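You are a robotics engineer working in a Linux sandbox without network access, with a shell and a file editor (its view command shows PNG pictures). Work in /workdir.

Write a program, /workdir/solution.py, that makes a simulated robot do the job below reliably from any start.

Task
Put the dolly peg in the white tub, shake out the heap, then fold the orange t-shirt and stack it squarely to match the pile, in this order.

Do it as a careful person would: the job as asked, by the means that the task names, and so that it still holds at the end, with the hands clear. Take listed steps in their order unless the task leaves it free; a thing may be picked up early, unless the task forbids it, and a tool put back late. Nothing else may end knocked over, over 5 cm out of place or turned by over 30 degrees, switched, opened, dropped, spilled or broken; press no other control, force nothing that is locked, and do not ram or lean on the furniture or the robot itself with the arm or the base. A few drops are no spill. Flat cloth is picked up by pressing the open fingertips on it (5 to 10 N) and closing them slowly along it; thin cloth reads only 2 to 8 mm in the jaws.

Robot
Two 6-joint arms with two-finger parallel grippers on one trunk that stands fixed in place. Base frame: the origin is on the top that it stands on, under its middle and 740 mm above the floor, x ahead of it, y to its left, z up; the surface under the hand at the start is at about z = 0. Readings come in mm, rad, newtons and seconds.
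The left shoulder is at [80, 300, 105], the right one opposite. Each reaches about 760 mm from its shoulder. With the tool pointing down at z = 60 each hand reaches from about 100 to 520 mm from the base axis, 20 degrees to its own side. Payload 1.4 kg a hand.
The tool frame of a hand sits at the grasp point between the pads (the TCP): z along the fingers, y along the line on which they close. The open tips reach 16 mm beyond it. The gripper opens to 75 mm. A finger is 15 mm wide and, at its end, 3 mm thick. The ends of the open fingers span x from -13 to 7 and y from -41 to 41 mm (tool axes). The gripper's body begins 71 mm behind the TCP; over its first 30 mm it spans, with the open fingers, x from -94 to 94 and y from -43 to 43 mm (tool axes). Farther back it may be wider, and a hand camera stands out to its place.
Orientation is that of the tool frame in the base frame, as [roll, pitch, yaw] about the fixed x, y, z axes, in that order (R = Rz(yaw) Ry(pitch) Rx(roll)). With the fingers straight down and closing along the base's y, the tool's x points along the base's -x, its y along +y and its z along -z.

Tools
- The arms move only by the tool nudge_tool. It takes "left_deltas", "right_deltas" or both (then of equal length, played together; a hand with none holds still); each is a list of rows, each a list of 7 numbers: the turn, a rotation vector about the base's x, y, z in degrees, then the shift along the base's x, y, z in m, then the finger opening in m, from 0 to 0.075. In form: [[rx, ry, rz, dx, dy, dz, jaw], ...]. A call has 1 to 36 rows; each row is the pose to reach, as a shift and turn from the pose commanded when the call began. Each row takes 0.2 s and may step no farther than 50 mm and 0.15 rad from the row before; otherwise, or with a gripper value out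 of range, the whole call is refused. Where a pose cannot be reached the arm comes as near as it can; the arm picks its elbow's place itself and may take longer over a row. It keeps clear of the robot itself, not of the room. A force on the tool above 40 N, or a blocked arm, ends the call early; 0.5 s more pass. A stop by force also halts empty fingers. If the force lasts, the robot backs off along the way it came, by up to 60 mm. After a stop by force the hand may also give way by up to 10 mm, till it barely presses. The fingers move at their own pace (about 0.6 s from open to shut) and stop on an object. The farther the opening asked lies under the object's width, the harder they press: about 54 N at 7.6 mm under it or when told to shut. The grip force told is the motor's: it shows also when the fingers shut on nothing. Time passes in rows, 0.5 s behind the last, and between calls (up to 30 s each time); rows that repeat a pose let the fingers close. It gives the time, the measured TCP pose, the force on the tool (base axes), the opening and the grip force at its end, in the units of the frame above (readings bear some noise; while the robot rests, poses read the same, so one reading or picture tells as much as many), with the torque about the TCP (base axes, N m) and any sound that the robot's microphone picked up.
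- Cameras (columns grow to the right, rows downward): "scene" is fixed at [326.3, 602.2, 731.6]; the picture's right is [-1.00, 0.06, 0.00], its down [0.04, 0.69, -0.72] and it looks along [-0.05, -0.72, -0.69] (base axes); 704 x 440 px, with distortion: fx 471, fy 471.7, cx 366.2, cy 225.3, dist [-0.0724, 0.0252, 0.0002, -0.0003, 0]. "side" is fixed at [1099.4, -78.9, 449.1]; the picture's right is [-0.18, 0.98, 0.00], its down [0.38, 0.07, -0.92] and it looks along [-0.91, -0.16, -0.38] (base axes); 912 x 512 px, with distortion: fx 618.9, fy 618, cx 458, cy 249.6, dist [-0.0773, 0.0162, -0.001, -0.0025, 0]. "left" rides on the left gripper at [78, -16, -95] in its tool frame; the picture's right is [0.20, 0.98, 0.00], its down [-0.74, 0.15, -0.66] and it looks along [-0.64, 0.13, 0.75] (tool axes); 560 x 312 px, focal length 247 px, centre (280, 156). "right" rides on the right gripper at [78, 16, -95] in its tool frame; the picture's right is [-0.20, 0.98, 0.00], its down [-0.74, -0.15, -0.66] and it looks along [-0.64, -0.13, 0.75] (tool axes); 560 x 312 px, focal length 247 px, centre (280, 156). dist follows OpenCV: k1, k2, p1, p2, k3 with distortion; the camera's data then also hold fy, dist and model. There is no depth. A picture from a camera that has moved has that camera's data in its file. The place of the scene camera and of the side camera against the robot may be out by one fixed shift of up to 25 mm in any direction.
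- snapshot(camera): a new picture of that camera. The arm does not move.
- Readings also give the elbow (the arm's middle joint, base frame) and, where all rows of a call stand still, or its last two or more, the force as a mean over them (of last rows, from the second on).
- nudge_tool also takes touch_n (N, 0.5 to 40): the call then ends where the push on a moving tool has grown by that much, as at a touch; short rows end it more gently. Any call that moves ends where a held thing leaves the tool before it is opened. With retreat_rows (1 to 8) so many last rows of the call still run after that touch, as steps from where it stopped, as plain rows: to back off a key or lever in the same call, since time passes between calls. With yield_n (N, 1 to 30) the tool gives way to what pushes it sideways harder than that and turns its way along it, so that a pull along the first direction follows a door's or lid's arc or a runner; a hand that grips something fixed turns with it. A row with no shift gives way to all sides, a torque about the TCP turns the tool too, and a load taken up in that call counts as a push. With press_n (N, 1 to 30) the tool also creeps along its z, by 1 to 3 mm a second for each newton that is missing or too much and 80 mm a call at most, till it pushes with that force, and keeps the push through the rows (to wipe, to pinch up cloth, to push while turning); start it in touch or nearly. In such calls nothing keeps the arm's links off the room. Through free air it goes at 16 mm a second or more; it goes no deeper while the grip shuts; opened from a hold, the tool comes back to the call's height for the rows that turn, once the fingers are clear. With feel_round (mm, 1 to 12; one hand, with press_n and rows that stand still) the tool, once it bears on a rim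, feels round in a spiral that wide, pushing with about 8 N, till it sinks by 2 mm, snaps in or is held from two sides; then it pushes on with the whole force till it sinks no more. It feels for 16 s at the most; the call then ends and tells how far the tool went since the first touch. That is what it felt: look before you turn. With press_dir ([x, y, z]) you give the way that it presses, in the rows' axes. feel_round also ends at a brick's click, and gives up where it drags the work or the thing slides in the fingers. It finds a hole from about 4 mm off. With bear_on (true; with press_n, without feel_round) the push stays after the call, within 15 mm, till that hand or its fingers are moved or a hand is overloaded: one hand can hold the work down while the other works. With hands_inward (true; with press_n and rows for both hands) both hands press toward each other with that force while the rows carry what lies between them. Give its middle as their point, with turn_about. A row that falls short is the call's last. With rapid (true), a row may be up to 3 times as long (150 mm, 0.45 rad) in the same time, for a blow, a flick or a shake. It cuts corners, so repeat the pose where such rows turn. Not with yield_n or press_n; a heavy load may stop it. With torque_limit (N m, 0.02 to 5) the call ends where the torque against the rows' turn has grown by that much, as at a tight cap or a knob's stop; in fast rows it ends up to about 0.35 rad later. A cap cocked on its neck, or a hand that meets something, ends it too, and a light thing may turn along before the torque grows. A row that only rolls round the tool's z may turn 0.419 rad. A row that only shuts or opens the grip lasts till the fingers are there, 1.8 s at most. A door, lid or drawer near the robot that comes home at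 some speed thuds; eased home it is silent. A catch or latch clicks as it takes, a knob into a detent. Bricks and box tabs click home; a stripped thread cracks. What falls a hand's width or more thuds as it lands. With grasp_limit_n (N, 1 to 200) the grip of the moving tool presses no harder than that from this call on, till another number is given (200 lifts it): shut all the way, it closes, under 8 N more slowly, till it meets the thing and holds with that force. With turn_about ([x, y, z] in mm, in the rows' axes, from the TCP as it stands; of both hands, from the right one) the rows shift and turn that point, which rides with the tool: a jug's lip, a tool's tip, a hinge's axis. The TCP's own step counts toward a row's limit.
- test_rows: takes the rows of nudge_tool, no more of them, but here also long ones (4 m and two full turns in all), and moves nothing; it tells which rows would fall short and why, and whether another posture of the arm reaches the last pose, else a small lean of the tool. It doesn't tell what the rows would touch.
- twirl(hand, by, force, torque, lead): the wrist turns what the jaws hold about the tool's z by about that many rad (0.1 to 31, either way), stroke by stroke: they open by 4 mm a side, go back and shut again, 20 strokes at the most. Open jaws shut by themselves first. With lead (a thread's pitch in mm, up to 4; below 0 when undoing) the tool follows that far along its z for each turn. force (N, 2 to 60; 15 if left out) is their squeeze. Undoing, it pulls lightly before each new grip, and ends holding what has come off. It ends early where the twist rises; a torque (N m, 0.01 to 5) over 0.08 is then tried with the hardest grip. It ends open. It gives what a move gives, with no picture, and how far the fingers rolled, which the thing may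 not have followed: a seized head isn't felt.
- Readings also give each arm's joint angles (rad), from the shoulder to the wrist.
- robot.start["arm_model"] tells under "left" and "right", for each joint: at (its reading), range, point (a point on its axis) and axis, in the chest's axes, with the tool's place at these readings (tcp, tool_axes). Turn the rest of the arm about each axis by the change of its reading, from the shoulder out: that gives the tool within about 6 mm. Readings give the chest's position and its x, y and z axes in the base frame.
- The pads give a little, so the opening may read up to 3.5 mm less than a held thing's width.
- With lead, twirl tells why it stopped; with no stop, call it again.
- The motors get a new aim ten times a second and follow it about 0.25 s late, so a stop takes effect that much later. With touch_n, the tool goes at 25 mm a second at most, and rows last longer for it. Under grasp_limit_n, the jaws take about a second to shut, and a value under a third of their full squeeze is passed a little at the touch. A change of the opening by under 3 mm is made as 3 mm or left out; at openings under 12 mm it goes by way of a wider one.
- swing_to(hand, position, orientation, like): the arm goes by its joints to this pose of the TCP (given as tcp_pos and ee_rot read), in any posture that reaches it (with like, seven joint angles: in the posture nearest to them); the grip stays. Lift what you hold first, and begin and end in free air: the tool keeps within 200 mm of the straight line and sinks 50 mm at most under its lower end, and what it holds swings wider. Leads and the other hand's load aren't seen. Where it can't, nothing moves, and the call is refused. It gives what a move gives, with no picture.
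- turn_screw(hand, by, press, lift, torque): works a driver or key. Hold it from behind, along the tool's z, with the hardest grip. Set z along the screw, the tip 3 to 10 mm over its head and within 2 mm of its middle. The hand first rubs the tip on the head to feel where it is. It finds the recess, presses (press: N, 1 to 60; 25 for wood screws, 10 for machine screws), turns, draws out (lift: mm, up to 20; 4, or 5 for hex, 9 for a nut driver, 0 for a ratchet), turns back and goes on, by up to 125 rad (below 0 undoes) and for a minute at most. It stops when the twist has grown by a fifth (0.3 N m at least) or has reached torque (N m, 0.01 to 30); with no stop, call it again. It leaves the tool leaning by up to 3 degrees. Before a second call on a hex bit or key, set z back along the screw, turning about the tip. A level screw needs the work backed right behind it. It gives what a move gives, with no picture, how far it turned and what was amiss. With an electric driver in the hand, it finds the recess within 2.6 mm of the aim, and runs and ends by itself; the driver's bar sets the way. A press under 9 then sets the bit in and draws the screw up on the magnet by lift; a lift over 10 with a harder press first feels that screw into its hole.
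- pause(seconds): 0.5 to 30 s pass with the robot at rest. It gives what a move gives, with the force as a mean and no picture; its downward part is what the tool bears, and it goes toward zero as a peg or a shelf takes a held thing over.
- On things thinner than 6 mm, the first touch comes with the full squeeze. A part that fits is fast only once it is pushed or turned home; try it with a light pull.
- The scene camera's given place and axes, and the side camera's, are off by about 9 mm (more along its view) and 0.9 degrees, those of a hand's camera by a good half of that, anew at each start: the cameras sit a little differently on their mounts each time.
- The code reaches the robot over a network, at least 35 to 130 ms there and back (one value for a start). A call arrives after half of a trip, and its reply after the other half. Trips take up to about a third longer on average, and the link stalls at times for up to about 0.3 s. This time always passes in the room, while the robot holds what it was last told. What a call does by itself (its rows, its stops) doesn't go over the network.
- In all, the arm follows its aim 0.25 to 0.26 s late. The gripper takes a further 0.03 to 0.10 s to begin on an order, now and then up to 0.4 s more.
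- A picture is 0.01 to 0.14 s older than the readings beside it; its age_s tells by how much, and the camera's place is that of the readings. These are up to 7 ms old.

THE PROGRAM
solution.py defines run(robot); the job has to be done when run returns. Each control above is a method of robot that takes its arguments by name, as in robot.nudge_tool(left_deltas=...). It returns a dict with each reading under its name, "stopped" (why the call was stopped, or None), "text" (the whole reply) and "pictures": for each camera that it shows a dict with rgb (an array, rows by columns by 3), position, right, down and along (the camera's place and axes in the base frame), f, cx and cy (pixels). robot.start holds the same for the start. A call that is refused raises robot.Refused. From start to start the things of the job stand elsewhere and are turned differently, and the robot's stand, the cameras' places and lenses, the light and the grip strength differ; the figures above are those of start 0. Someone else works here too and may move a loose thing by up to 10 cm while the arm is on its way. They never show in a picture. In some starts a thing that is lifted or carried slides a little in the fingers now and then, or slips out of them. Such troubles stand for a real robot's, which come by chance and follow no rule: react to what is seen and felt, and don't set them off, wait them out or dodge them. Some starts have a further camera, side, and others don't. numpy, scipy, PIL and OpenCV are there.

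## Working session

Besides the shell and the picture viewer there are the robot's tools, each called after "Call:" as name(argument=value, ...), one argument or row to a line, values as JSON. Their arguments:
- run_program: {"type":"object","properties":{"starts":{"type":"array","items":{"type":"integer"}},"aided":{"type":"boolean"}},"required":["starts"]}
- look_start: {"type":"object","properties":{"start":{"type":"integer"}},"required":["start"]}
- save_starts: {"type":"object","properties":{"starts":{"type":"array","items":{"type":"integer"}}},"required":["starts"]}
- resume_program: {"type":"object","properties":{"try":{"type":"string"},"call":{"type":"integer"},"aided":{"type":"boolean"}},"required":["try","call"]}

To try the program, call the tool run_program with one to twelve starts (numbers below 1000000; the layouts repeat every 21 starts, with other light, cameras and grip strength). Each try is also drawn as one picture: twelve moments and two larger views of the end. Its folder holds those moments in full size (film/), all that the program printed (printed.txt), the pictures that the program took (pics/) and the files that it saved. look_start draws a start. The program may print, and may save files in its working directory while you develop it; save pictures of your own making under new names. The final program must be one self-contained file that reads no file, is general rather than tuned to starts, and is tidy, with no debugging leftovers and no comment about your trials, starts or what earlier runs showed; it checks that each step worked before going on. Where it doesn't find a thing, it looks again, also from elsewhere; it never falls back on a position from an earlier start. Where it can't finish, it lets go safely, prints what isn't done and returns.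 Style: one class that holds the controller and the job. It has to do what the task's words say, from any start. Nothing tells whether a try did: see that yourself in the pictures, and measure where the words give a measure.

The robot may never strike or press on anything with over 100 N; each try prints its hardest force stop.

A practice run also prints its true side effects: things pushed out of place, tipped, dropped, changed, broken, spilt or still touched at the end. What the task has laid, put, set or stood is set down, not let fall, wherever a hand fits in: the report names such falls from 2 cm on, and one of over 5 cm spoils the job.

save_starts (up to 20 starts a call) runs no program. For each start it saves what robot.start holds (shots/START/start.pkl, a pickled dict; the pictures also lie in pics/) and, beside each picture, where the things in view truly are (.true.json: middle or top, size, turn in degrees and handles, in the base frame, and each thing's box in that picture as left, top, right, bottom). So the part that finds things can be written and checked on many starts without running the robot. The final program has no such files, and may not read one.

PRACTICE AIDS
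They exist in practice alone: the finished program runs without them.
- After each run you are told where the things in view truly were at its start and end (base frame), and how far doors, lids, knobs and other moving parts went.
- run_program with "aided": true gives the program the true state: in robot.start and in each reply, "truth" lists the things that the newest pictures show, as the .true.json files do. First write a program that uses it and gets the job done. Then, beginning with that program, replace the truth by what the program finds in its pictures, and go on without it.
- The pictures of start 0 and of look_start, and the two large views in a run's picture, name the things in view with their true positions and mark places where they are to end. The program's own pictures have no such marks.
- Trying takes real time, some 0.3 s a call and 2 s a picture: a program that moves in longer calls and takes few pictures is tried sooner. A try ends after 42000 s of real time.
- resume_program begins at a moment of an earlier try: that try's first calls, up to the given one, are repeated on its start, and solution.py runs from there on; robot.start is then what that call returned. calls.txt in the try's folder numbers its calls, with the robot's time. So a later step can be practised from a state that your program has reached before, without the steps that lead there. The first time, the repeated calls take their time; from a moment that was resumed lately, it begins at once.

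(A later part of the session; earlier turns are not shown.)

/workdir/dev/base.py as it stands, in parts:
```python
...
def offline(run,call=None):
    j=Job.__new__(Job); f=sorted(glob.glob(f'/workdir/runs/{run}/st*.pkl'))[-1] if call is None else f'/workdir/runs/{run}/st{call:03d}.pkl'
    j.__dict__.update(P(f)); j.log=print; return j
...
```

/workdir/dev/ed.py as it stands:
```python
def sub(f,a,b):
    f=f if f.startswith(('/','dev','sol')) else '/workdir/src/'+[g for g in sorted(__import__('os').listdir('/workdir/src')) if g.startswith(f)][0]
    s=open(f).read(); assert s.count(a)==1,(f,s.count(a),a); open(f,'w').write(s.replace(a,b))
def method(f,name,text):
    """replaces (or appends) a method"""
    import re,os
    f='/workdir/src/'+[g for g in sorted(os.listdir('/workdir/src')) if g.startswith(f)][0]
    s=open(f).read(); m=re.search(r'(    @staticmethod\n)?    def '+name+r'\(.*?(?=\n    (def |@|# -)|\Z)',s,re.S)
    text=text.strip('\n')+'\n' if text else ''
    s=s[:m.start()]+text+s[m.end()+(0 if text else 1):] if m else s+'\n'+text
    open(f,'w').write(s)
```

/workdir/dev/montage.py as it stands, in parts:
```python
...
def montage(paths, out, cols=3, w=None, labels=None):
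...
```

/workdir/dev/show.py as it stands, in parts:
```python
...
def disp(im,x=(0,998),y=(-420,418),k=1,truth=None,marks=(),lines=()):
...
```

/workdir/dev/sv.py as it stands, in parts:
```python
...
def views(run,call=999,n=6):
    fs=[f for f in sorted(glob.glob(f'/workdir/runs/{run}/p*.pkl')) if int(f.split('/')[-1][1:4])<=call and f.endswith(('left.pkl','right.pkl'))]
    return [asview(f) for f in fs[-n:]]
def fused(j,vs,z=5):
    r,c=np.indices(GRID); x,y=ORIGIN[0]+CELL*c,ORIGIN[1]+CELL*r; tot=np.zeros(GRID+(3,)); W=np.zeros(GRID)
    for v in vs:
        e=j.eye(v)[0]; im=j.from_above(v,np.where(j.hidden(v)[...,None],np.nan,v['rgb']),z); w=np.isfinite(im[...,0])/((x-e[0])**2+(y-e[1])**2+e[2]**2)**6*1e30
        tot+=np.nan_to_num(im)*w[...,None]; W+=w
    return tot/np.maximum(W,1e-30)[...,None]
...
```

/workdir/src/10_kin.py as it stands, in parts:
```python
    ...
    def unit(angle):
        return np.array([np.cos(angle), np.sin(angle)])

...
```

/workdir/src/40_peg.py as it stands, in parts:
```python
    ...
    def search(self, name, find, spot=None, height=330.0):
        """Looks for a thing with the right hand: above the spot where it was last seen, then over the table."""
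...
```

Call:
run_program(
  starts=[0,2,3,5,6,7,8,10,13,14,19,20],
  aided=true,
)

```text
start 0: the program ran to its end; ended at 465 s after 378 calls; force stops 0; side effects: tee pile was pushed out of place; picture: runs/049_start0/film.png
truly, at the start (base frame, mm): dolly peg middle [442.0, -236.0, 9.0], turned -20.0 degrees; dolly tub top [552.0, -265.0, 4.0], turned -1.0 degrees; orange t-shirt middle [254.0, -203.0, 32.0], its own corners (two of the hem, then the upper outer ends) [[250.0, -124.0, 1.0], [259.0, -196.0, 1.0], [156.0, -252.0, 1.0], [331.0, -148.0, 1.0]], the middle of its top edge [232.0, -287.0, 5.0], 21% lying open; white tub middle [552.0, -265.0, 23.0], turned -1.0 degrees; folded blue t-shirt middle [807.0, -180.0, 31.0], turned -5.0 degrees; folded white t-shirt middle [819.0, -182.0, 10.0], turned -7.0 degrees
truly, at the end (base frame, mm): dolly peg middle [560.0, -264.0, 13.0], turned 178.0 degrees; dolly tub top [557.0, -258.0, 4.0], turned -1.0 degrees; orange t-shirt middle [804.0, -189.0, 57.0], its own corners (two of the hem, then the upper outer ends) [[747.0, -48.0, 43.0], [848.0, -81.0, 43.0], [789.0, -208.0, 43.0], [837.0, -211.0, 70.0]], the middle of its top edge [832.0, -109.0, 59.0], 27% lying open; white tub middle [557.0, -258.0, 23.0], turned -1.0 degrees; folded white t-shirt middle [756.0, -159.0, 10.0], turned 5.0 degrees; folded blue t-shirt middle [796.0, -165.0, 31.0], turned 1.0 degrees
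top=196,turn=182,cap=2900

start 2: the program ran to its end; ended at 433 s after 343 calls; force stops 0; side effects: none; picture: runs/049_start2/film.png
truly, at the start (base frame, mm): dolly peg middle [447.0, -257.0, 9.0], turned -1.0 degrees; dolly tub top [536.0, -271.0, 4.0], turned 1.0 degrees; orange t-shirt middle [254.0, -203.0, 32.0], its own corners (two of the hem, then the upper outer ends) [[250.0, -124.0, 1.0], [259.0, -196.0, 1.0], [156.0, -252.0, 1.0], [331.0, -148.0, 1.0]], the middle of its top edge [232.0, -287.0, 5.0], 21% lying open; white tub middle [536.0, -271.0, 23.0], turned 1.0 degrees; folded blue t-shirt middle [763.0, -242.0, 31.0], turned 20.0 degrees; folded white t-shirt middle [769.0, -239.0, 10.0], turned 17.0 degrees
truly, at the end (base frame, mm): dolly peg middle [544.0, -267.0, 13.0], turned 2.0 degrees; dolly tub top [539.0, -264.0, 4.0], turned 1.0 degrees; orange t-shirt middle [782.0, -213.0, 48.0], its own corners (two of the hem, then the upper outer ends) [[645.0, -194.0, 43.0], [765.0, -60.0, 13.0], [782.0, -233.0, 43.0], [748.0, -290.0, 48.0]], the middle of its top edge [776.0, -145.0, 50.0], 34% lying open; white tub middle [539.0, -264.0, 23.0], turned 1.0 degrees; folded white t-shirt middle [742.0, -217.0, 10.0], turned 22.0 degrees; folded blue t-shirt middle [752.0, -215.0, 31.0], turned 22.0 degrees
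top=200,turn=190,cross=1,grip=(60.,34.),cap=2900

start 3: the program ran to its end; ended at 495 s after 382 calls; force stops 0; side effects: none; picture: runs/049_start3/film.png
truly, at the start (base frame, mm): dolly peg middle [444.0, -224.0, 9.0], turned 10.0 degrees; dolly tub top [545.0, -240.0, 4.0], turned -1.0 degrees; orange t-shirt middle [254.0, -203.0, 32.0], its own corners (two of the hem, then the upper outer ends) [[250.0, -124.0, 1.0], [259.0, -196.0, 1.0], [156.0, -252.0, 1.0], [331.0, -148.0, 1.0]], the middle of its top edge [232.0, -287.0, 5.0], 21% lying open; white tub middle [545.0, -240.0, 23.0], turned -1.0 degrees; folded blue t-shirt middle [812.0, -163.0, 31.0], turned 30.0 degrees
truly, at the end (base frame, mm): dolly peg middle [554.0, -225.0, 13.0], turned 4.0 degrees; dolly tub top [552.0, -230.0, 4.0], turned 0.0 degrees; orange t-shirt middle [821.0, -163.0, 52.0], its own corners (two of the hem, then the upper outer ends) [[713.0, -67.0, 43.0], [811.0, -51.0, 43.0], [791.0, -161.0, 43.0], [817.0, -201.0, 53.0]], the middle of its top edge [791.0, -66.0, 49.0], 32% lying open; white tub middle [552.0, -230.0, 23.0], turned 0.0 degrees; folded white t-shirt middle [790.0, -150.0, 10.0], turned 18.0 degrees; folded blue t-shirt middle [802.0, -150.0, 31.0], turned 18.0 degrees
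top=200,turn=190,grip=(42.,28.),cap=2900

start 5: the program ran to its end; ended at 465 s after 372 calls; force stops 0; side effects: none; picture: runs/049_start5/film.png
truly, at the start (base frame, mm): dolly peg middle [454.0, -317.0, 9.0], turned 17.0 degrees; dolly tub top [552.0, -258.0, 4.0], turned -1.0 degrees; orange t-shirt middle [254.0, -203.0, 32.0], its own corners (two of the hem, then the upper outer ends) [[250.0, -124.0, 1.0], [259.0, -196.0, 1.0], [156.0, -252.0, 1.0], [331.0, -148.0, 1.0]], the middle of its top edge [232.0, -287.0, 5.0], 21% lying open; white tub middle [552.0, -258.0, 23.0], turned -1.0 degrees; folded blue t-shirt middle [797.0, -202.0, 31.0], turned -3.0 degrees; folded white t-shirt middle [808.0, -204.0, 10.0], turned -6.0 degrees
truly, at the end (base frame, mm): dolly peg middle [559.0, -253.0, 13.0], turned -1.0 degrees; dolly tub top [554.0, -249.0, 4.0], turned 0.0 degrees; orange t-shirt middle [806.0, -215.0, 53.0], its own corners (two of the hem, then the upper outer ends) [[706.0, -79.0, 20.0], [859.0, -102.0, 43.0], [795.0, -225.0, 44.0], [787.0, -268.0, 52.0]], the middle of its top edge [815.0, -140.0, 55.0], 33% lying open; white tub middle [554.0, -249.0, 23.0], turned 0.0 degrees; folded white t-shirt middle [776.0, -187.0, 10.0], turned -1.0 degrees; folded blue t-shirt middle [786.0, -192.0, 31.0], turned -1.0 degrees
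top=196,turn=198,cap=2900

start 6: the program ran to its end; ended at 462 s after 356 calls; force stops 0; side effects: none; picture: runs/049_start6/film.png
truly, at the start (base frame, mm): dolly peg middle [446.0, -257.0, 9.0], turned 2.0 degrees; dolly tub top [544.0, -294.0, 4.0], turned 2.0 degrees; orange t-shirt middle [254.0, -203.0, 32.0], its own corners (two of the hem, then the upper outer ends) [[250.0, -124.0, 1.0], [259.0, -196.0, 1.0], [156.0, -252.0, 1.0], [331.0, -148.0, 1.0]], the middle of its top edge [232.0, -287.0, 5.0], 21% lying open; white tub middle [544.0, -294.0, 23.0], turned 2.0 degrees; folded blue t-shirt middle [763.0, -157.0, 31.0], turned 5.0 degrees; folded white t-shirt middle [768.0, -155.0, 10.0], turned 2.0 degrees
truly, at the end (base frame, mm): dolly peg middle [560.0, -284.0, 13.0], turned 3.0 degrees; dolly tub top [556.0, -285.0, 4.0], turned 3.0 degrees; orange t-shirt middle [767.0, -155.0, 57.0], its own corners (two of the hem, then the upper outer ends) [[715.0, -40.0, 43.0], [807.0, -35.0, 43.0], [749.0, -153.0, 43.0], [795.0, -181.0, 65.0]], the middle of its top edge [776.0, -66.0, 57.0], 27% lying open; white tub middle [556.0, -285.0, 23.0], turned 3.0 degrees; folded white t-shirt middle [726.0, -144.0, 10.0], turned 5.0 degrees; folded blue t-shirt middle [758.0, -145.0, 31.0], turned 10.0 degrees
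top=205,turn=182,cap=2900

start 7: the program ran to its end; ended at 564 s after 420 calls; force stops 0; side effects: tee pile was pushed out of place; dolly tub was pushed out of place; picture: runs/049_start7/film.png
truly, at the start (base frame, mm): dolly peg middle [435.0, -298.0, 9.0], turned -18.0 degrees; dolly tub top [536.0, -287.0, 4.0], turned 0.0 degrees; orange t-shirt middle [254.0, -203.0, 32.0], its own corners (two of the hem, then the upper outer ends) [[250.0, -124.0, 1.0], [259.0, -196.0, 1.0], [156.0, -252.0, 1.0], [331.0, -148.0, 1.0]], the middle of its top edge [232.0, -287.0, 5.0], 21% lying open; white tub middle [536.0, -287.0, 23.0], turned 0.0 degrees; folded blue t-shirt middle [745.0, -189.0, 31.0], turned 17.0 degrees; folded white t-shirt middle [749.0, -187.0, 10.0], turned 14.0 degrees
truly, at the end (base frame, mm): dolly peg middle [536.0, -307.0, 26.0], turned -179.0 degrees; dolly tub top [535.0, -303.0, 17.0], turned 1.0 degrees; orange t-shirt middle [762.0, -189.0, 50.0], its own corners (two of the hem, then the upper outer ends) [[622.0, -76.0, 38.0], [720.0, -72.0, 39.0], [759.0, -235.0, 37.0], [752.0, -215.0, 41.0]], the middle of its top edge [791.0, -108.0, 49.0], 31% lying open; white tub middle [531.0, -304.0, 35.0], turned 1.0 degrees; folded white t-shirt middle [625.0, -179.0, 10.0], turned 14.0 degrees; folded blue t-shirt middle [727.0, -165.0, 29.0], turned 13.0 degrees
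top=188,turn=190,cap=2900
418 RuntimeError('the tub could not be moved')

start 8: the program ran to its end; ended at 413 s after 309 calls; force stops 1, the hardest at 40 N; side effects: dolly tub was pushed out of place; tee pile was pushed out of place; picture: runs/049_start8/film.png
truly, at the start (base frame, mm): dolly peg middle [446.0, -225.0, 9.0], turned 15.0 degrees; dolly tub top [552.0, -299.0, 4.0], turned -3.0 degrees; orange t-shirt middle [254.0, -203.0, 32.0], its own corners (two of the hem, then the upper outer ends) [[250.0, -124.0, 1.0], [259.0, -196.0, 1.0], [156.0, -252.0, 1.0], [331.0, -148.0, 1.0]], the middle of its top edge [232.0, -287.0, 5.0], 21% lying open; white tub middle [552.0, -299.0, 23.0], turned -3.0 degrees; folded blue t-shirt middle [770.0, -216.0, 31.0], turned 27.0 degrees; folded white t-shirt middle [781.0, -214.0, 10.0], turned 24.0 degrees
truly, at the end (base frame, mm): dolly peg middle [223.0, -358.0, 13.0], turned -93.0 degrees; dolly tub top [222.0, -350.0, 4.0], turned -90.0 degrees; orange t-shirt middle [320.0, 54.0, 17.0], its own corners (two of the hem, then the upper outer ends) [[239.0, 139.0, 13.0], [336.0, 134.0, 10.0], [310.0, 203.0, 7.0], [255.0, 143.0, 2.0]], the middle of its top edge [335.0, 51.0, 26.0], 27% lying open; folded blue t-shirt middle [440.0, -182.0, 31.0], turned 10.0 degrees; folded white t-shirt middle [444.0, -180.0, 10.0], turned 7.0 degrees; white tub middle [222.0, -350.0, 23.0], turned -90.0 degrees
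top=205,turn=190,grip=(50.,16.),cap=2900
177 a move was cut short
280 the cloth is not in the fingers
303 the cloth is not in the fingers
307 RuntimeError('dev time')

start 10: the program ran to its end; ended at 302 s after 212 calls; force stops 0; side effects: none; picture: runs/049_start10/film.png
truly, at the start (base frame, mm): dolly peg middle [438.0, -308.0, 9.0], turned 5.0 degrees; dolly tub top [544.0, -263.0, 4.0], turned 9.0 degrees; orange t-shirt middle [254.0, -203.0, 32.0], its own corners (two of the hem, then the upper outer ends) [[250.0, -124.0, 1.0], [259.0, -196.0, 1.0], [156.0, -252.0, 1.0], [331.0, -148.0, 1.0]], the middle of its top edge [232.0, -287.0, 5.0], 21% lying open; white tub middle [544.0, -263.0, 23.0], turned 9.0 degrees; folded blue t-shirt middle [730.0, -194.0, 31.0], turned 8.0 degrees; folded white t-shirt middle [733.0, -192.0, 10.0], turned 5.0 degrees
truly, at the end (base frame, mm): dolly peg middle [546.0, -264.0, 13.0], turned 8.0 degrees; dolly tub top [544.0, -263.0, 4.0], turned 9.0 degrees; orange t-shirt middle [297.0, 38.0, 5.0], its own corners (two of the hem, then the upper outer ends) [[495.0, 197.0, 2.0], [496.0, -116.0, 4.0], [206.0, -205.0, 12.0], [217.0, 284.0, 1.0]], the middle of its top edge [290.0, 36.0, 6.0], 74% lying open; white tub middle [544.0, -263.0, 23.0], turned 9.0 degrees
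top=196,turn=190,grip=(50.,22.),cap=2900
210 RuntimeError('dev time')

start 13: the program ran to its end; ended at 453 s after 344 calls; force stops 0; side effects: none; picture: runs/049_start13/film.png
truly, at the start (base frame, mm): dolly peg middle [452.0, -244.0, 9.0], turned 11.0 degrees; dolly tub top [550.0, -255.0, 4.0], turned 4.0 degrees; orange t-shirt middle [254.0, -203.0, 32.0], its own corners (two of the hem, then the upper outer ends) [[250.0, -124.0, 1.0], [259.0, -196.0, 1.0], [156.0, -252.0, 1.0], [331.0, -148.0, 1.0]], the middle of its top edge [232.0, -287.0, 5.0], 21% lying open; white tub middle [550.0, -255.0, 23.0], turned 4.0 degrees; folded blue t-shirt middle [734.0, -267.0, 31.0], turned 7.0 degrees; folded white t-shirt middle [738.0, -265.0, 10.0], turned 4.0 degrees
truly, at the end (base frame, mm): dolly peg middle [550.0, -253.0, 13.0], turned 5.0 degrees; dolly tub top [549.0, -246.0, 4.0], turned 4.0 degrees; orange t-shirt middle [742.0, -259.0, 54.0], its own corners (two of the hem, then the upper outer ends) [[711.0, -139.0, 43.0], [826.0, -141.0, 43.0], [730.0, -276.0, 43.0], [776.0, -231.0, 58.0]], the middle of its top edge [741.0, -172.0, 51.0], 30% lying open; white tub middle [549.0, -246.0, 23.0], turned 4.0 degrees; folded white t-shirt middle [715.0, -236.0, 10.0], turned 3.0 degrees; folded blue t-shirt middle [732.0, -242.0, 31.0], turned 0.0 degrees
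top=200,turn=190,cap=2900

start 14: the program ran to its end; ended at 396 s after 303 calls; force stops 0; side effects: tee pile was pushed out of place; dolly tub was pushed out of place; picture: runs/049_start14/film.png
truly, at the start (base frame, mm): dolly peg middle [434.0, -286.0, 9.0], turned -8.0 degrees; dolly tub top [550.0, -284.0, 4.0], turned -8.0 degrees; orange t-shirt middle [254.0, -203.0, 32.0], its own corners (two of the hem, then the upper outer ends) [[250.0, -124.0, 1.0], [259.0, -196.0, 1.0], [156.0, -252.0, 1.0], [331.0, -148.0, 1.0]], the middle of its top edge [232.0, -287.0, 5.0], 21% lying open; white tub middle [550.0, -284.0, 23.0], turned -8.0 degrees; folded blue t-shirt middle [776.0, -214.0, 31.0], turned 8.0 degrees; folded white t-shirt middle [780.0, -212.0, 10.0], turned 5.0 degrees
truly, at the end (base frame, mm): dolly peg middle [241.0, -348.0, 13.0], turned -91.0 degrees; dolly tub top [242.0, -343.0, 4.0], turned -89.0 degrees; orange t-shirt middle [468.0, -187.0, 51.0], its own corners (two of the hem, then the upper outer ends) [[407.0, -66.0, 43.0], [528.0, -71.0, 41.0], [478.0, -190.0, 43.0], [456.0, -193.0, 57.0]], the middle of its top edge [449.0, -87.0, 48.0], 33% lying open; folded blue t-shirt middle [456.0, -175.0, 31.0], turned 5.0 degrees; folded white t-shirt middle [464.0, -173.0, 10.0], turned 3.0 degrees; white tub middle [242.0, -343.0, 23.0], turned -89.0 degrees
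top=205,turn=198,cap=2900
301 RuntimeError('dev time')

start 19: the program ran to its end; ended at 489 s after 360 calls; force stops 0; side effects: tee pile was pushed out of place; picture: runs/049_start19/film.png
truly, at the start (base frame, mm): dolly peg middle [450.0, -277.0, 9.0], turned 3.0 degrees; dolly tub top [542.0, -281.0, 4.0], turned -7.0 degrees; orange t-shirt middle [254.0, -203.0, 32.0], its own corners (two of the hem, then the upper outer ends) [[250.0, -124.0, 1.0], [259.0, -196.0, 1.0], [156.0, -252.0, 1.0], [331.0, -148.0, 1.0]], the middle of its top edge [232.0, -287.0, 5.0], 21% lying open; white tub middle [542.0, -281.0, 23.0], turned -7.0 degrees; folded blue t-shirt middle [756.0, -229.0, 31.0], turned -7.0 degrees; folded white t-shirt middle [770.0, -232.0, 10.0], turned -9.0 degrees
truly, at the end (base frame, mm): dolly peg middle [549.0, -273.0, 13.0], turned -7.0 degrees; dolly tub top [545.0, -277.0, 4.0], turned -6.0 degrees; orange t-shirt middle [761.0, -231.0, 46.0], its own corners (two of the hem, then the upper outer ends) [[679.0, -120.0, 32.0], [849.0, -140.0, 2.0], [795.0, -205.0, 44.0], [718.0, -231.0, 49.0]], the middle of its top edge [762.0, -134.0, 49.0], 34% lying open; white tub middle [545.0, -277.0, 23.0], turned -6.0 degrees; folded white t-shirt middle [699.0, -224.0, 10.0], turned -3.0 degrees; folded blue t-shirt middle [753.0, -233.0, 31.0], turned -1.0 degrees
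top=205,turn=190,cross=1,grip=(54.,26.),cap=2900

start 20: the program ran to its end; ended at 471 s after 372 calls; force stops 0; side effects: tee pile was pushed out of place; picture: runs/049_start20/film.png
truly, at the start (base frame, mm): dolly peg middle [435.0, -228.0, 9.0], turned -7.0 degrees; dolly tub top [549.0, -244.0, 4.0], turned 3.0 degrees; orange t-shirt middle [254.0, -203.0, 32.0], its own corners (two of the hem, then the upper outer ends) [[250.0, -124.0, 1.0], [259.0, -196.0, 1.0], [156.0, -252.0, 1.0], [331.0, -148.0, 1.0]], the middle of its top edge [232.0, -287.0, 5.0], 21% lying open; white tub middle [549.0, -244.0, 23.0], turned 3.0 degrees; folded blue t-shirt middle [800.0, -194.0, 31.0], turned 35.0 degrees; folded white t-shirt middle [811.0, -192.0, 10.0], turned 33.0 degrees
truly, at the end (base frame, mm): dolly peg middle [552.0, -237.0, 13.0], turned -178.0 degrees; dolly tub top [547.0, -238.0, 4.0], turned 3.0 degrees; orange t-shirt middle [792.0, -160.0, 49.0], its own corners (two of the hem, then the upper outer ends) [[627.0, -127.0, 22.0], [781.0, -41.0, 2.0], [772.0, -153.0, 43.0], [800.0, -201.0, 43.0]], the middle of its top edge [765.0, -92.0, 47.0], 35% lying open; white tub middle [547.0, -238.0, 23.0], turned 3.0 degrees; folded white t-shirt middle [720.0, -170.0, 10.0], turned 29.0 degrees; folded blue t-shirt middle [766.0, -158.0, 31.0], turned 26.0 degrees
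top=196,turn=190,cross=1,grip=(54.,28.),cap=2900
136 the cloth is not in the fingers
```

```bash
cd /workdir && cat > dev/res.py <<'E'
"""res.py RUN: halved shirt, packet on the pile, numbers in the pile's frame"""
import sys; sys.path.insert(0,'/workdir/dev')
from sv import *
import re
run=sys.argv[1]; only=sys.argv[2:]; ims=[];labs=[]; show=os.environ.get('W','hp')
def nums(s): return [np.array(eval(m),float) for m in re.findall(r'\([-\d,]+\)',s)]
for d in sorted(glob.glob(f'/workdir/runs/{run}_*'),key=lambda d:int(d.split('start')[-1].split('_')[0])):
    r=d.split('/')[-1]; k=r.split('start')[-1]
    if only and k not in only: continue
    L=open(d+'/log.txt').read().split('\n'); var=open(d+'/printed.txt').readline().strip().split(',cap')[0]
    def look(i): 
        l=[l for l in L[i:] if l.startswith('LOOK')]; return int(l[0].split()[1]) if l else None
    def add(call,X,Y,z,lab,s):
        f=glob.glob(f'{d}/p{call+1:03d}_side.pkl'); vs=views(r,call,6); T=(P(f[0])['truth'] if f else vs[-1]['truth']) or []
        ims.append(disp(fused(offline(r,call),vs,z),X,Y,s,T)); labs.append(lab)
    rel=lambda m:[i for i,l in enumerate(L) if re.match(r'RELEASE \d+ '+m,l)]
    if 'f' in show and rel('halve'):
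        c=[int(l.split()[1]) for l in L[:rel('halve')[0]] if l.startswith('LOOK')][-1]; add(c,(100,620),(-210,310),5,f'{k} flat',1.0)
    if 'h' in show and rel('halve') and look(rel('halve')[-1]): add(look(rel('halve')[-1]),(100,620),(-190,330),8,f'{k} {var}',1.0)
    for i in rel('lay_on'):
        t=[l for l in L[i:] if l.startswith('TRUE laid')]
        if not t: continue
        t=t[0]; m=re.search(r'blue (\S+) (\S+)',t); c=np.array(eval(m[1]),float); a=np.radians(float(m[2])); A=np.array([Job.unit(a),Job.unit(a+PI/2)])
        o=[(p[:2]-c)@A.T for p in nums(t.split('orange')[1])]; box=np.array(o[:4])
        w=[l for l in L[:i] if 'pinch<take_line' in l][-1]; seen=[l for l in L[:i] if l.startswith('LAY')][-1]
        print(k,var,'w',re.findall(r'w=([\d.]+)',w),'seen-true',I(nums(seen)[0]-c),'box',*map(I,box),'neck',I(o[4]),'hem',I(o[5]),I(o[6]),'sl',I(o[7]),I(o[8]),'top',t.split()[-1])
        if 'p' in show and look(i): add(look(i),(c[0]-185,c[0]+185),(c[1]-185,c[1]+185),52,f'{k} laid',1.4)
if ims: montage(ims,'/workdir/view/a.png',min(len(ims),int(os.environ.get('C',6))),None,labs)
E
python3 dev/res.py 049
```

```text
0 top=196,turn=182 w ['3.1', '3.1'] seen-true (-1,4) box (-85,-109) (56,-122) (91,102) (-78,121) neck (35,57) hem (-47,121) (52,84) sl (-12,-40) (37,-45) top 97.0
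2 top=200,turn=190,cross=1,grip=(60.,34.) w ['3.6', '5.3'] seen-true (0,-4) box (-100,-118) (119,-73) (136,139) (-101,88) neck (41,52) hem (-91,70) (98,140) sl (12,-28) (-37,-66) top 82.0
3 top=200,turn=190,grip=(42.,28.) w ['3.5', '4.3'] seen-true (7,5) box (-100,-102) (112,-101) (106,109) (-86,114) neck (13,84) hem (-56,111) (37,91) sl (-18,-6) (-9,-52) top 75.0
5 top=196,turn=198 w ['2.9', '2.9'] seen-true (3,3) box (88,-125) (100,102) (-85,127) (-89,-114) neck (24,52) hem (-83,113) (68,90) sl (6,-33) (-3,-75) top 80.0
6 top=205,turn=182 w ['3.8', '4.9'] seen-true (7,6) box (-93,-109) (84,-105) (101,95) (-83,119) neck (28,76) hem (-28,111) (64,101) sl (-13,-6) (28,-41) top 84.0
7 top=188,turn=190 w ['2.5', '2.0'] seen-true (-8,3) box (-75,-112) (104,-127) (107,106) (-92,119) neck (63,44) hem (-83,113) (11,96) sl (7,-72) (3,-51) top 103.0
13 top=200,turn=190 w ['2.5', '4.5'] seen-true (-7,-8) box (-83,-108) (111,-89) (86,113) (-98,105) neck (8,74) hem (-22,106) (93,101) sl (-5,-31) (42,13) top 85.0
14 top=205,turn=198 w ['4.1', '4.4'] seen-true (-9,-6) box (-81,-109) (113,-112) (114,105) (-93,108) neck (1,88) hem (-39,113) (81,97) sl (21,-17) (-2,-18) top 77.0
19 top=205,turn=190,cross=1,grip=(54.,26.) w ['4.0', '4.8'] seen-true (-1,1) box (117,-81) (123,97) (-103,119) (-100,-91) neck (1,99) hem (-80,111) (124,88) sl (34,29) (-38,1) top 79.0
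20 top=196,turn=190,cross=1,grip=(54.,28.) w ['4.1', '5.7'] seen-true (-8,-7) box (-90,-108) (114,-80) (118,114) (-116,93) neck (22,60) hem (-101,86) (112,105) sl (3,3) (5,-49) top 84.0
```

View /workdir/view/a.png

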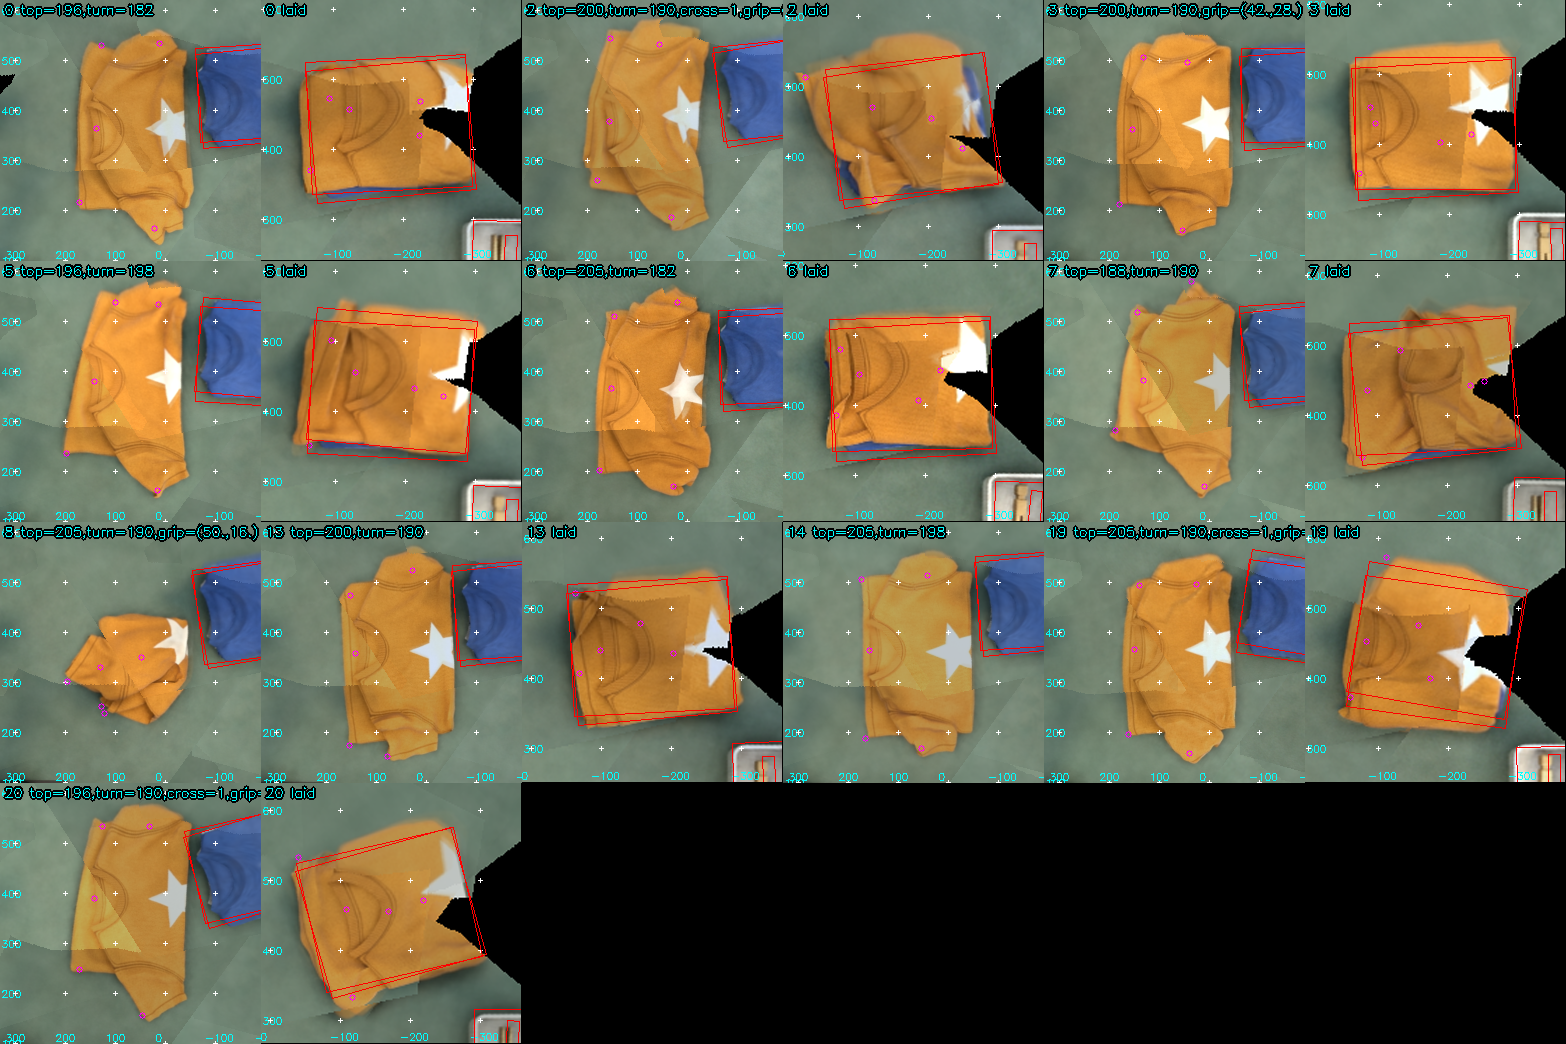

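```bash
cd /workdir && ls runs/049_start3/film; ls runs/049_start3/*.png | tail -4; cat > dev/endv.py <<'E'
"""endv.py RUN [starts]: crops of the last scene/side pictures round the blue shirt"""
import sys; sys.path.insert(0,'/workdir/dev')
from sv import *
run=sys.argv[1]; only=sys.argv[2:]; ims=[];labs=[]; H=int(os.environ.get('H',300))
for d in sorted(glob.glob(f'/workdir/runs/{run}_*'),key=lambda d:int(d.split('start')[-1].split('_')[0])):
    k=d.split('start')[-1]
    if only and k not in only: continue
    for cam in os.environ.get('K','scene,side').split(','):
        f=sorted(glob.glob(f'{d}/p*_{cam}.pkl'))
        if not f: continue
        p=P(f[-1]); t=[t for t in p['truth'] or [] if t['name'].startswith('orange')]
        if not t: continue
        l,tp,r,b=t[0]['box']; c=((l+r)//2,(tp+b)//2+8); w=int(max(r-l,b-tp)*0.68)
        im=cv2.getRectSubPix(np.ascontiguousarray(p['rgb'][...,::-1]),(2*w,int(1.6*w)),c); ims.append(cv2.resize(im,(int(H*1.25),H),interpolation=cv2.INTER_CUBIC)); labs.append(f'{k} {cam}')
montage(ims,'/workdir/view/a.png',min(len(ims),int(os.environ.get('C',4))),None,labs)
E
python3 dev/endv.py 049 0 3 5 6 13 14 7 19
```

```text
00_0s.png
01_35s.png
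02_72s.png
03_110s.png
04_145s.png
05_207s.png
06_272s.png
07_337s.png
08_376s.png
09_426s.png
10_471s.png
11_495s.png
runs/049_start3/p379_scene.png
runs/049_start3/p380_side.png
runs/049_start3/p381_scene.png
runs/049_start3/p382_side.pngTraceback (most recent call last):
  File "/workdir/dev/endv.py", line 13, in <module>
    l,tp,r,b=t[0]['box']; c=((l+r)//2,(tp+b)//2+8); w=int(max(r-l,b-tp)*0.68)
             ~~~~^^^^^^^
KeyError: 'box'
```

View /workdir/view/a.png

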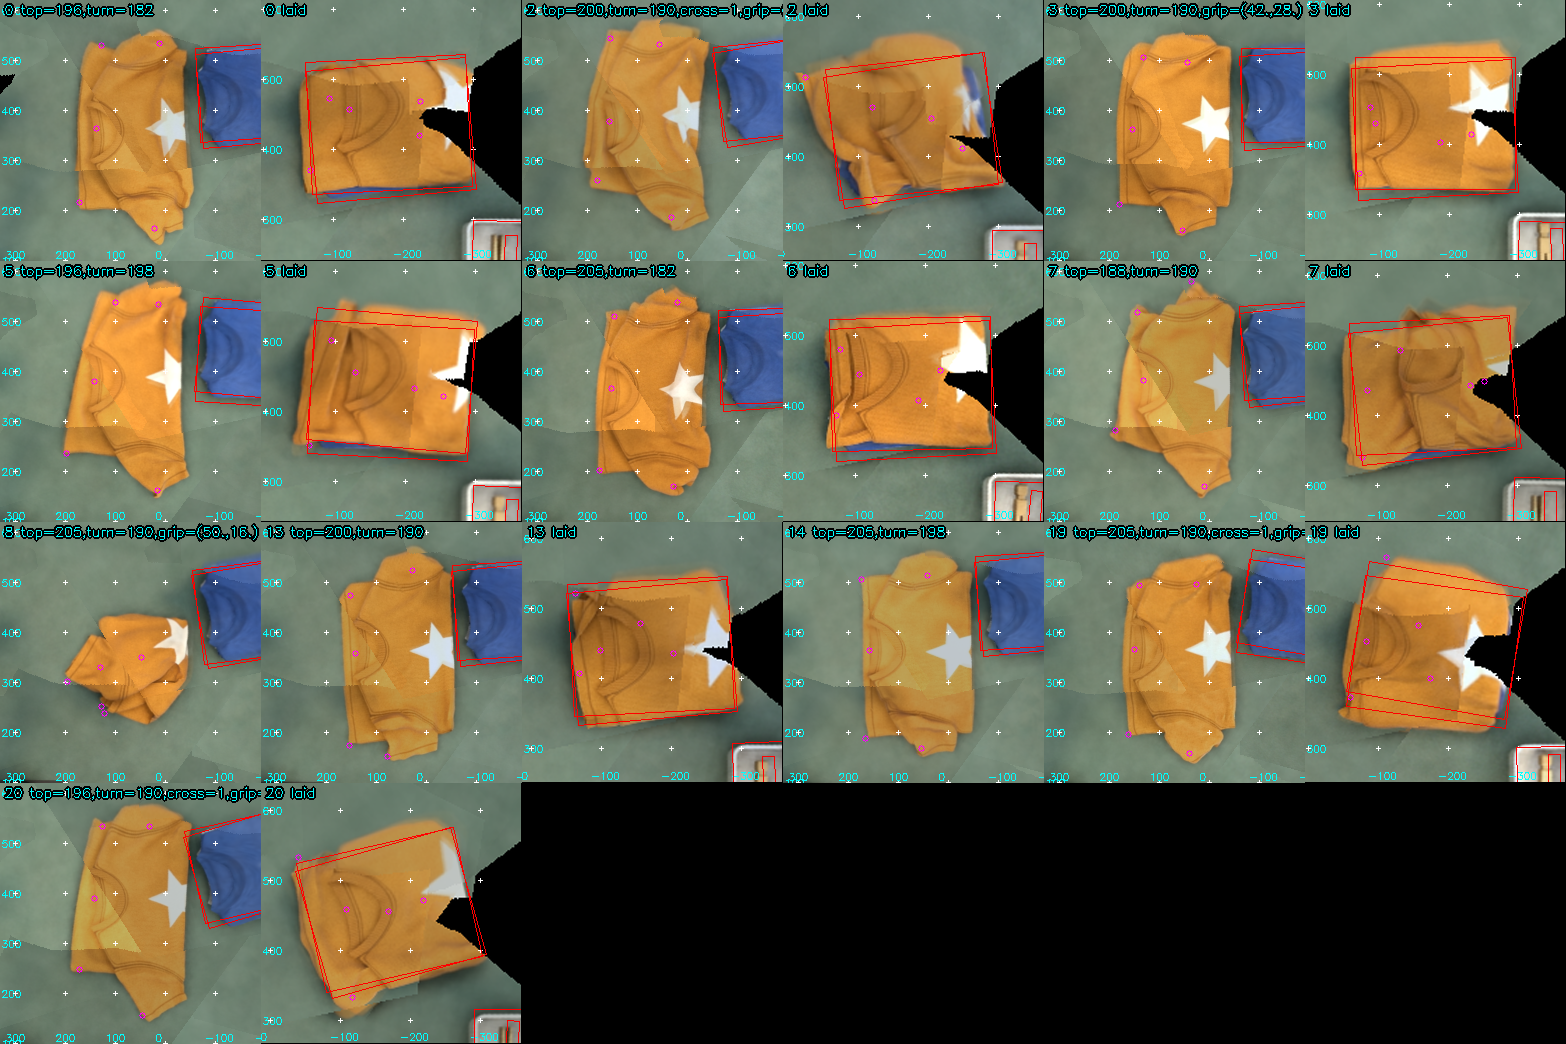

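```bash
cd /workdir && python3 - <<'E'
import sys; sys.path.insert(0,'dev')
from ed import *
sub('dev/endv.py',"l,tp,r,b=t[0]['box']; c=((l+r)//2,(tp+b)//2+8); w=int(max(r-l,b-tp)*0.68)",
"e=np.array(t[0]['centre'])-[0,0,12]-p['position']; z=e@p['along']; c=(float(p['cx']+p['f']*(e@p['right'])/z),float(p['cy']+p['f']*(e@p['down'])/z)); w=int(190*p['f']/z)")
E
python3 dev/endv.py 049 0 3 5 6 13 14 7 19 && echo ok
```

```text
ok
```

View /workdir/view/a.png

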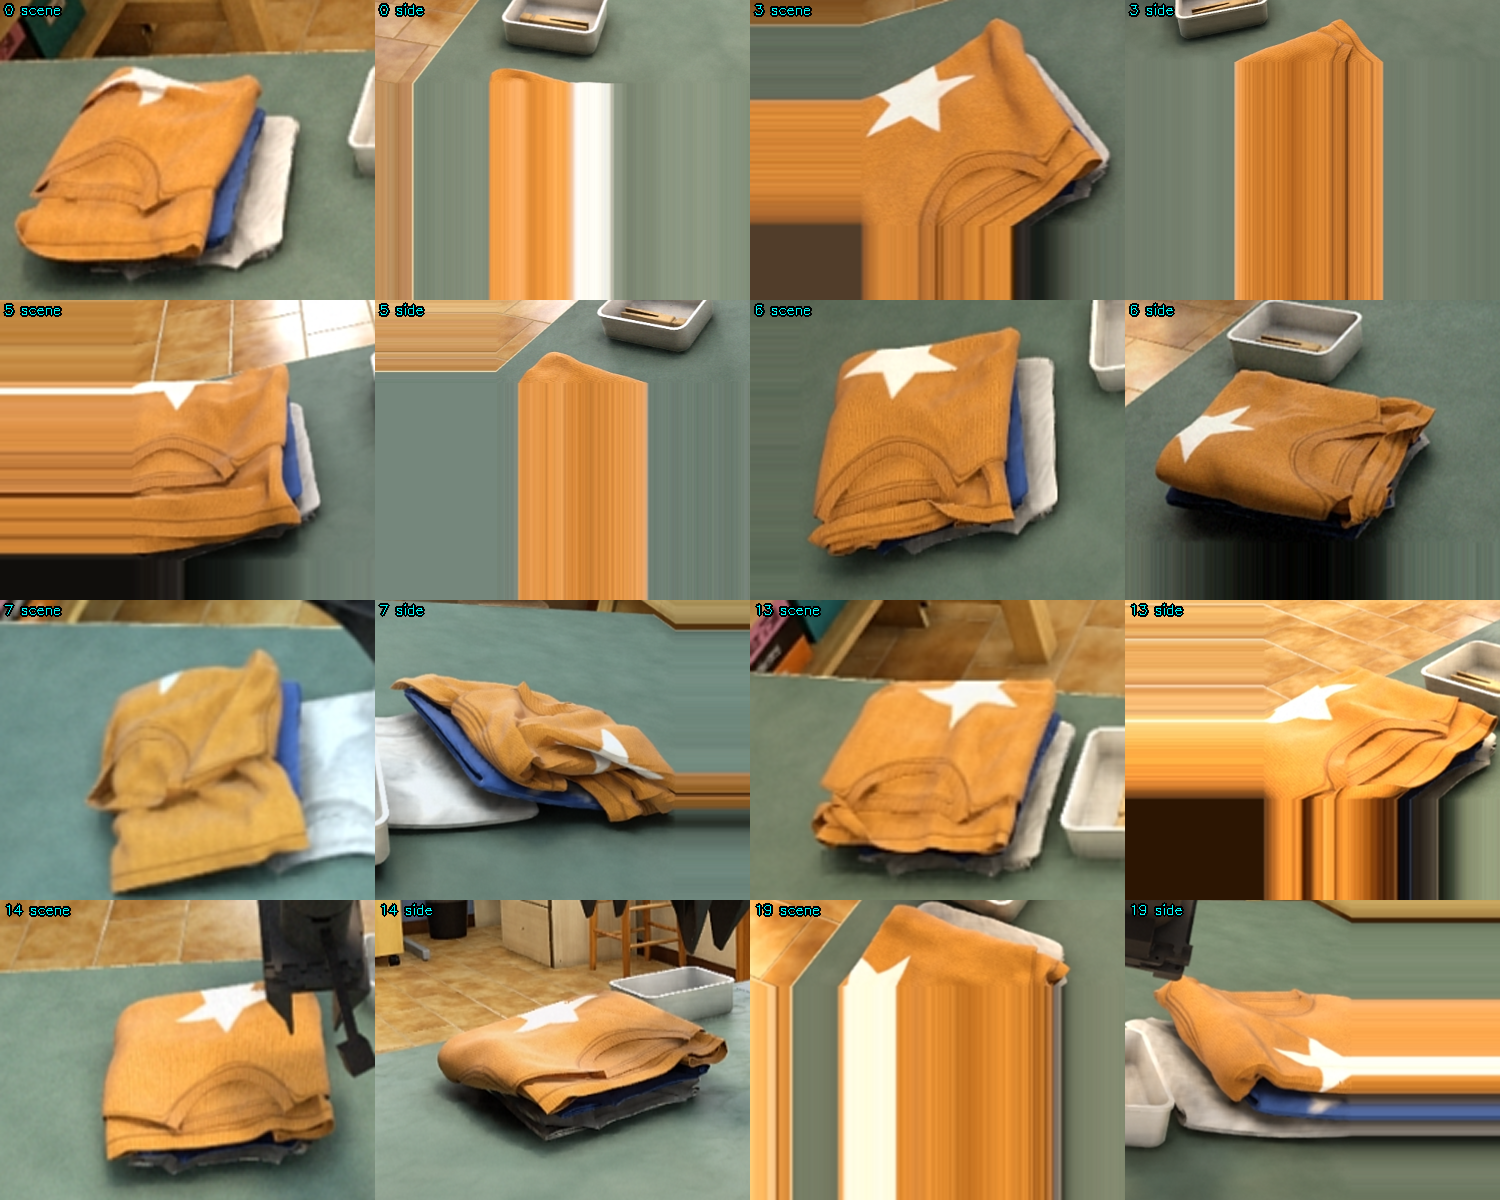

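```bash
cd /workdir && cat > dev/strokes.py <<'E'
"""strokes.py RUN [starts]: pile after each stroke: blue, white-blue, orange edges in the blue's frame"""
import sys,glob,re,os,numpy as np
run=sys.argv[1]; only=sys.argv[2:]
for d in sorted(glob.glob(f'/workdir/runs/{run}_*'),key=lambda d:int(d.split('start')[-1].split('_')[0])):
    k=d.split('start')[-1]
    if only and k not in only: continue
    print('--',k); cur=None; zs=[]; home=None
    for l in open(d+'/log.txt'):
        if l.startswith('HOME'): print(l.strip())
        if l.startswith('STROKE'): cur=' '.join(l.split()[1:2]+l.split()[3:]); zs=[]
        m=re.match(r'\[\d+\] shove<.*\|r \(([-\d]+),([-\d]+),([-\d]+)\).*F\(([-\d]+),([-\d]+),([-\d]+)\) w=([\d.]+)',l)
        if m: zs.append(m[3]); w=m[7]
        if l.startswith('TRUE') and (cur or 'laid' in l):
            g=lambda n:(lambda m:np.array([*eval(m[1]),float(m[2])]) if m else np.full(3,np.nan))(re.search(n+r' (\S+) (\S+)',l))
            b,wh=g('blue'),g('white'); a=np.radians(b[2]); A=np.array([[np.cos(a),np.sin(a)],[-np.sin(a),np.cos(a)]]); s=''
            if (cur is None or cur.startswith('shove')) and 'orange' in l:
                o=np.array([(np.array(eval(m))[:2]-b[:2])@A.T for m in re.findall(r'\([-\d,]+\)',l.split('orange')[1])[:4]]); x=np.sort(o[:,0]); y=np.sort(o[:,1])
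                s=f'orange {x[:2].mean():.0f}..{x[2:].mean():.0f} {y[:2].mean():.0f}..{y[2:].mean():.0f}'+(f' w{w[:2]} z '+' '.join(zs[1:-1]) if zs else '')
            if cur is None or cur.startswith('shove') or os.environ.get('IN'): print(cur or 'laid','-> blue %.0f,%.0f,%.0f'%tuple(b),'white %+.0f,%+.0f,%+.0f'%(*((wh-b)[:2]@A.T),(wh-b)[2]),s)
            cur=None
E
IN=1 python3 dev/strokes.py 049 0 7; python3 dev/strokes.py 049 3 6 13 19; grep 'shove<' runs/049_start7/log.txt | head -20 | cut -c1-120
```

```text
-- 0
HOME (812,-170) 87 (222,186)
drag (812,-169) 87 (223,185) -> blue 691,-155,25 white +11,-2,-2 
drag (694,-146) 117 (222,185) -> blue 577,-166,8 white +5,+1,-2 
drag (575,-160) 98 (220,188) -> blue 470,-177,9 white +5,+2,-3 
drag (468,-172) 99 (223,188) -> blue 428,-182,5 white +8,+2,-2 
laid -> blue 428,-182,5 white +8,+2,-2 orange -81..73 -116..112
shove (433,-180) 92 (241,191) -> blue 565,-186,-1 white -13,+8,+2 orange -81..75 -116..111 w75 z 11 14 14 17 21 22 23
shove (582,-191) 92 (248,223) -> blue 699,-172,-1 white -23,+6,+6 orange -80..76 -118..111 w75 z 13 14 18 22 24 24 25
shove (701,-196) 87 (208,186) -> blue 762,-161,6 white -37,+6,+4 orange -80..77 -118..110 w75 z 16 18 23 25 26
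shove (768,-164) 94 (226,208) -> blue 796,-165,1 white -40,+7,+4 orange -79..77 -118..110 w0. z 19 20 24 25
-- 7
HOME (742,-183) 110 (216,182)
drag (740,-186) 107 (221,182) -> blue 629,-183,7 white +5,+1,-2 
drag (623,-181) 97 (215,181) -> blue 522,-183,6 white +6,+2,-2 
drag (514,-181) 95 (217,184) -> blue 434,-183,6 white +8,+2,-3 
laid -> blue 434,-183,6 white +8,+2,-3 orange -84..106 -119..113
shove (440,-182) 96 (231,214) -> blue 567,-178,3 white -21,+5,+4 orange -81..108 -121..112 w75 z 13 13 14 17 19 19 20
shove (578,-187) 94 (232,229) -> blue 688,-165,10 white -75,+4,+3 orange -81..109 -124..110 w75 z 13 16 17 19 19 19 18
shove (694,-174) 98 (229,221) -> blue 727,-165,13 white -103,+9,+1 orange -74..112 -123..110 w75 z 19 20 19 18
-- 3
HOME (827,-153) 122 (222,185)
laid -> blue 420,-179,3 white +10,-1,-3 orange -93..109 -101..111
shove (436,-177) 90 (232,214) -> blue 547,-176,2 white -9,+4,+0 orange -93..110 -101..111 w75 z 14 13 13 17 18 20 21
shove (561,-177) 92 (222,219) -> blue 667,-160,16 white -12,+5,+0 orange -92..112 -103..109 w75 z 12 17 17 20 22 23 24
shove (687,-159) 106 (234,220) -> blue 724,-151,21 white -9,+2,+0 orange -92..113 -104..108 w75 z 16 15 18 24 25
shove (747,-145) 113 (237,216) -> blue 756,-142,23 white -9,+2,+0 orange -93..112 -104..108 w75 z 19 18 19 23
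shove (781,-135) 115 (242,214) -> blue 802,-150,18 white -11,+4,+0 orange -92..113 -104..108 w0. z 17 19 21 21
-- 6
HOME (777,-142) 97 (224,186)
laid -> blue 420,-182,3 white +10,+2,-2 orange -88..92 -107..107
shove (433,-178) 91 (236,190) -> blue 556,-178,1 white -10,+5,+1 orange -86..94 -108..106 w75 z 13 14 13 16 18 19 20
shove (572,-175) 94 (226,204) -> blue 688,-165,-2 white -12,+3,+1 orange -85..95 -108..106 w75 z 14 13 17 21 23 22 24
shove (704,-181) 89 (201,174) -> blue 758,-145,10 white -31,+7,-5 orange -87..95 -105..107 w75 z 16 19 23 24 27
-- 13
HOME (730,-282) 96 (223,186)
laid -> blue 437,-173,5 white +8,+1,-2 orange -90..98 -99..109
shove (442,-178) 97 (229,206) -> blue 561,-205,-9 white +0,+5,-1 orange -88..98 -99..109 w75 z 12 14 16 19 21 21 20
shove (566,-212) 83 (231,210) -> blue 680,-230,0 white -16,+6,+3 orange -84..102 -104..106 w75 z 13 17 20 24 25 27 27
shove (686,-247) 91 (228,210) -> blue 732,-242,0 white -17,+6,+3 orange -84..101 -104..106 w75 z 16 17 21 25
-- 19
HOME (760,-227) 86 (225,182)
laid -> blue 437,-181,-8 white +17,+0,-2 orange -101..120 -86..108
shove (446,-176) 83 (242,216) -> blue 569,-197,-5 white -16,+1,+0 orange -103..112 -87..113 w74 z 13 14 14 17 18 20 21
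shove (576,-189) 86 (238,215) -> blue 699,-223,-1 white -49,+6,-1 orange -103..113 -87..114 w74 z 15 17 19 22 20 19 21
shove (700,-214) 90 (226,214) -> blue 753,-233,-1 white -54,+8,-2 orange -103..113 -87..113 w74 z 16 19 21 21 21
[282] shove<m t=387/2350  |r (289,-188,51) e(-2,-2,-3) F(0,0,1) w=75.0
[283] shove<m t=388/2351  |r (289,-187,13) e(-1,-2,-1) F(0,0,2) w=75.0
[284] shove<m t=389/2355  |r (322,-179,13) e(-1,2,-2) F(-4,0,-1) w=75.0
[285] shove<m t=391/2373  |r (349,-181,14) e(-3,2,-2) F(-4,0,-1) w=75.0
[286] shove<m t=392/2400  |r (379,-181,17) e(-3,2,1) F(-6,0,3) w=75.0
[287] shove<m t=393/2423  |r (410,-181,19) e(-1,2,5) F(-6,0,4) w=75.0
[288] shove<m t=394/2447  |r (438,-180,19) e(0,3,9) F(-7,-1,6) w=75.0
[289] shove<m t=396/2469  |r (467,-181,20) e(2,4,14) F(-8,-1,7) w=75.0
[290] shove<m t=397/2484  |r (434,-189,21) e(-2,-4,-5) F(2,0,-1) w=75.0
[298] shove<m t=406/2499  |r (420,-198,49) e(-2,-1,-5) F(0,0,1) w=75.0
[299] shove<m t=408/2500  |r (421,-198,13) e(-1,-1,-1) F(0,0,1) w=75.0
[300] shove<m t=409/2501  |r (454,-193,16) e(-1,1,0) F(-5,-1,0) w=75.0
[301] shove<m t=410/2516  |r (478,-192,17) e(-5,4,3) F(-6,0,1) w=75.0
[302] shove<m t=411/2541  |r (511,-199,19) e(-4,2,8) F(-8,0,3) w=75.0
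[303] shove<m t=413/2564  |r (545,-203,19) e(0,1,12) F(-6,-1,3) w=75.0
[304] shove<m t=414/2585  |r (577,-204,19) e(6,2,15) F(-6,0,1) w=75.0
[305] shove<m t=415/2609  |r (600,-205,18) e(7,4,18) F(-7,0,3) w=75.0
[306] shove<m t=416/2626  |r (573,-211,21) e(2,2,-5) F(6,1,1) w=75.0
[314] shove<m t=426/2655  |r (539,-171,52) e(0,0,-2) F(1,0,2) w=75.0
[315] shove<m t=427/2660  |r (538,-172,19) e(-1,0,5) F(-1,0,6) w=75.0
```

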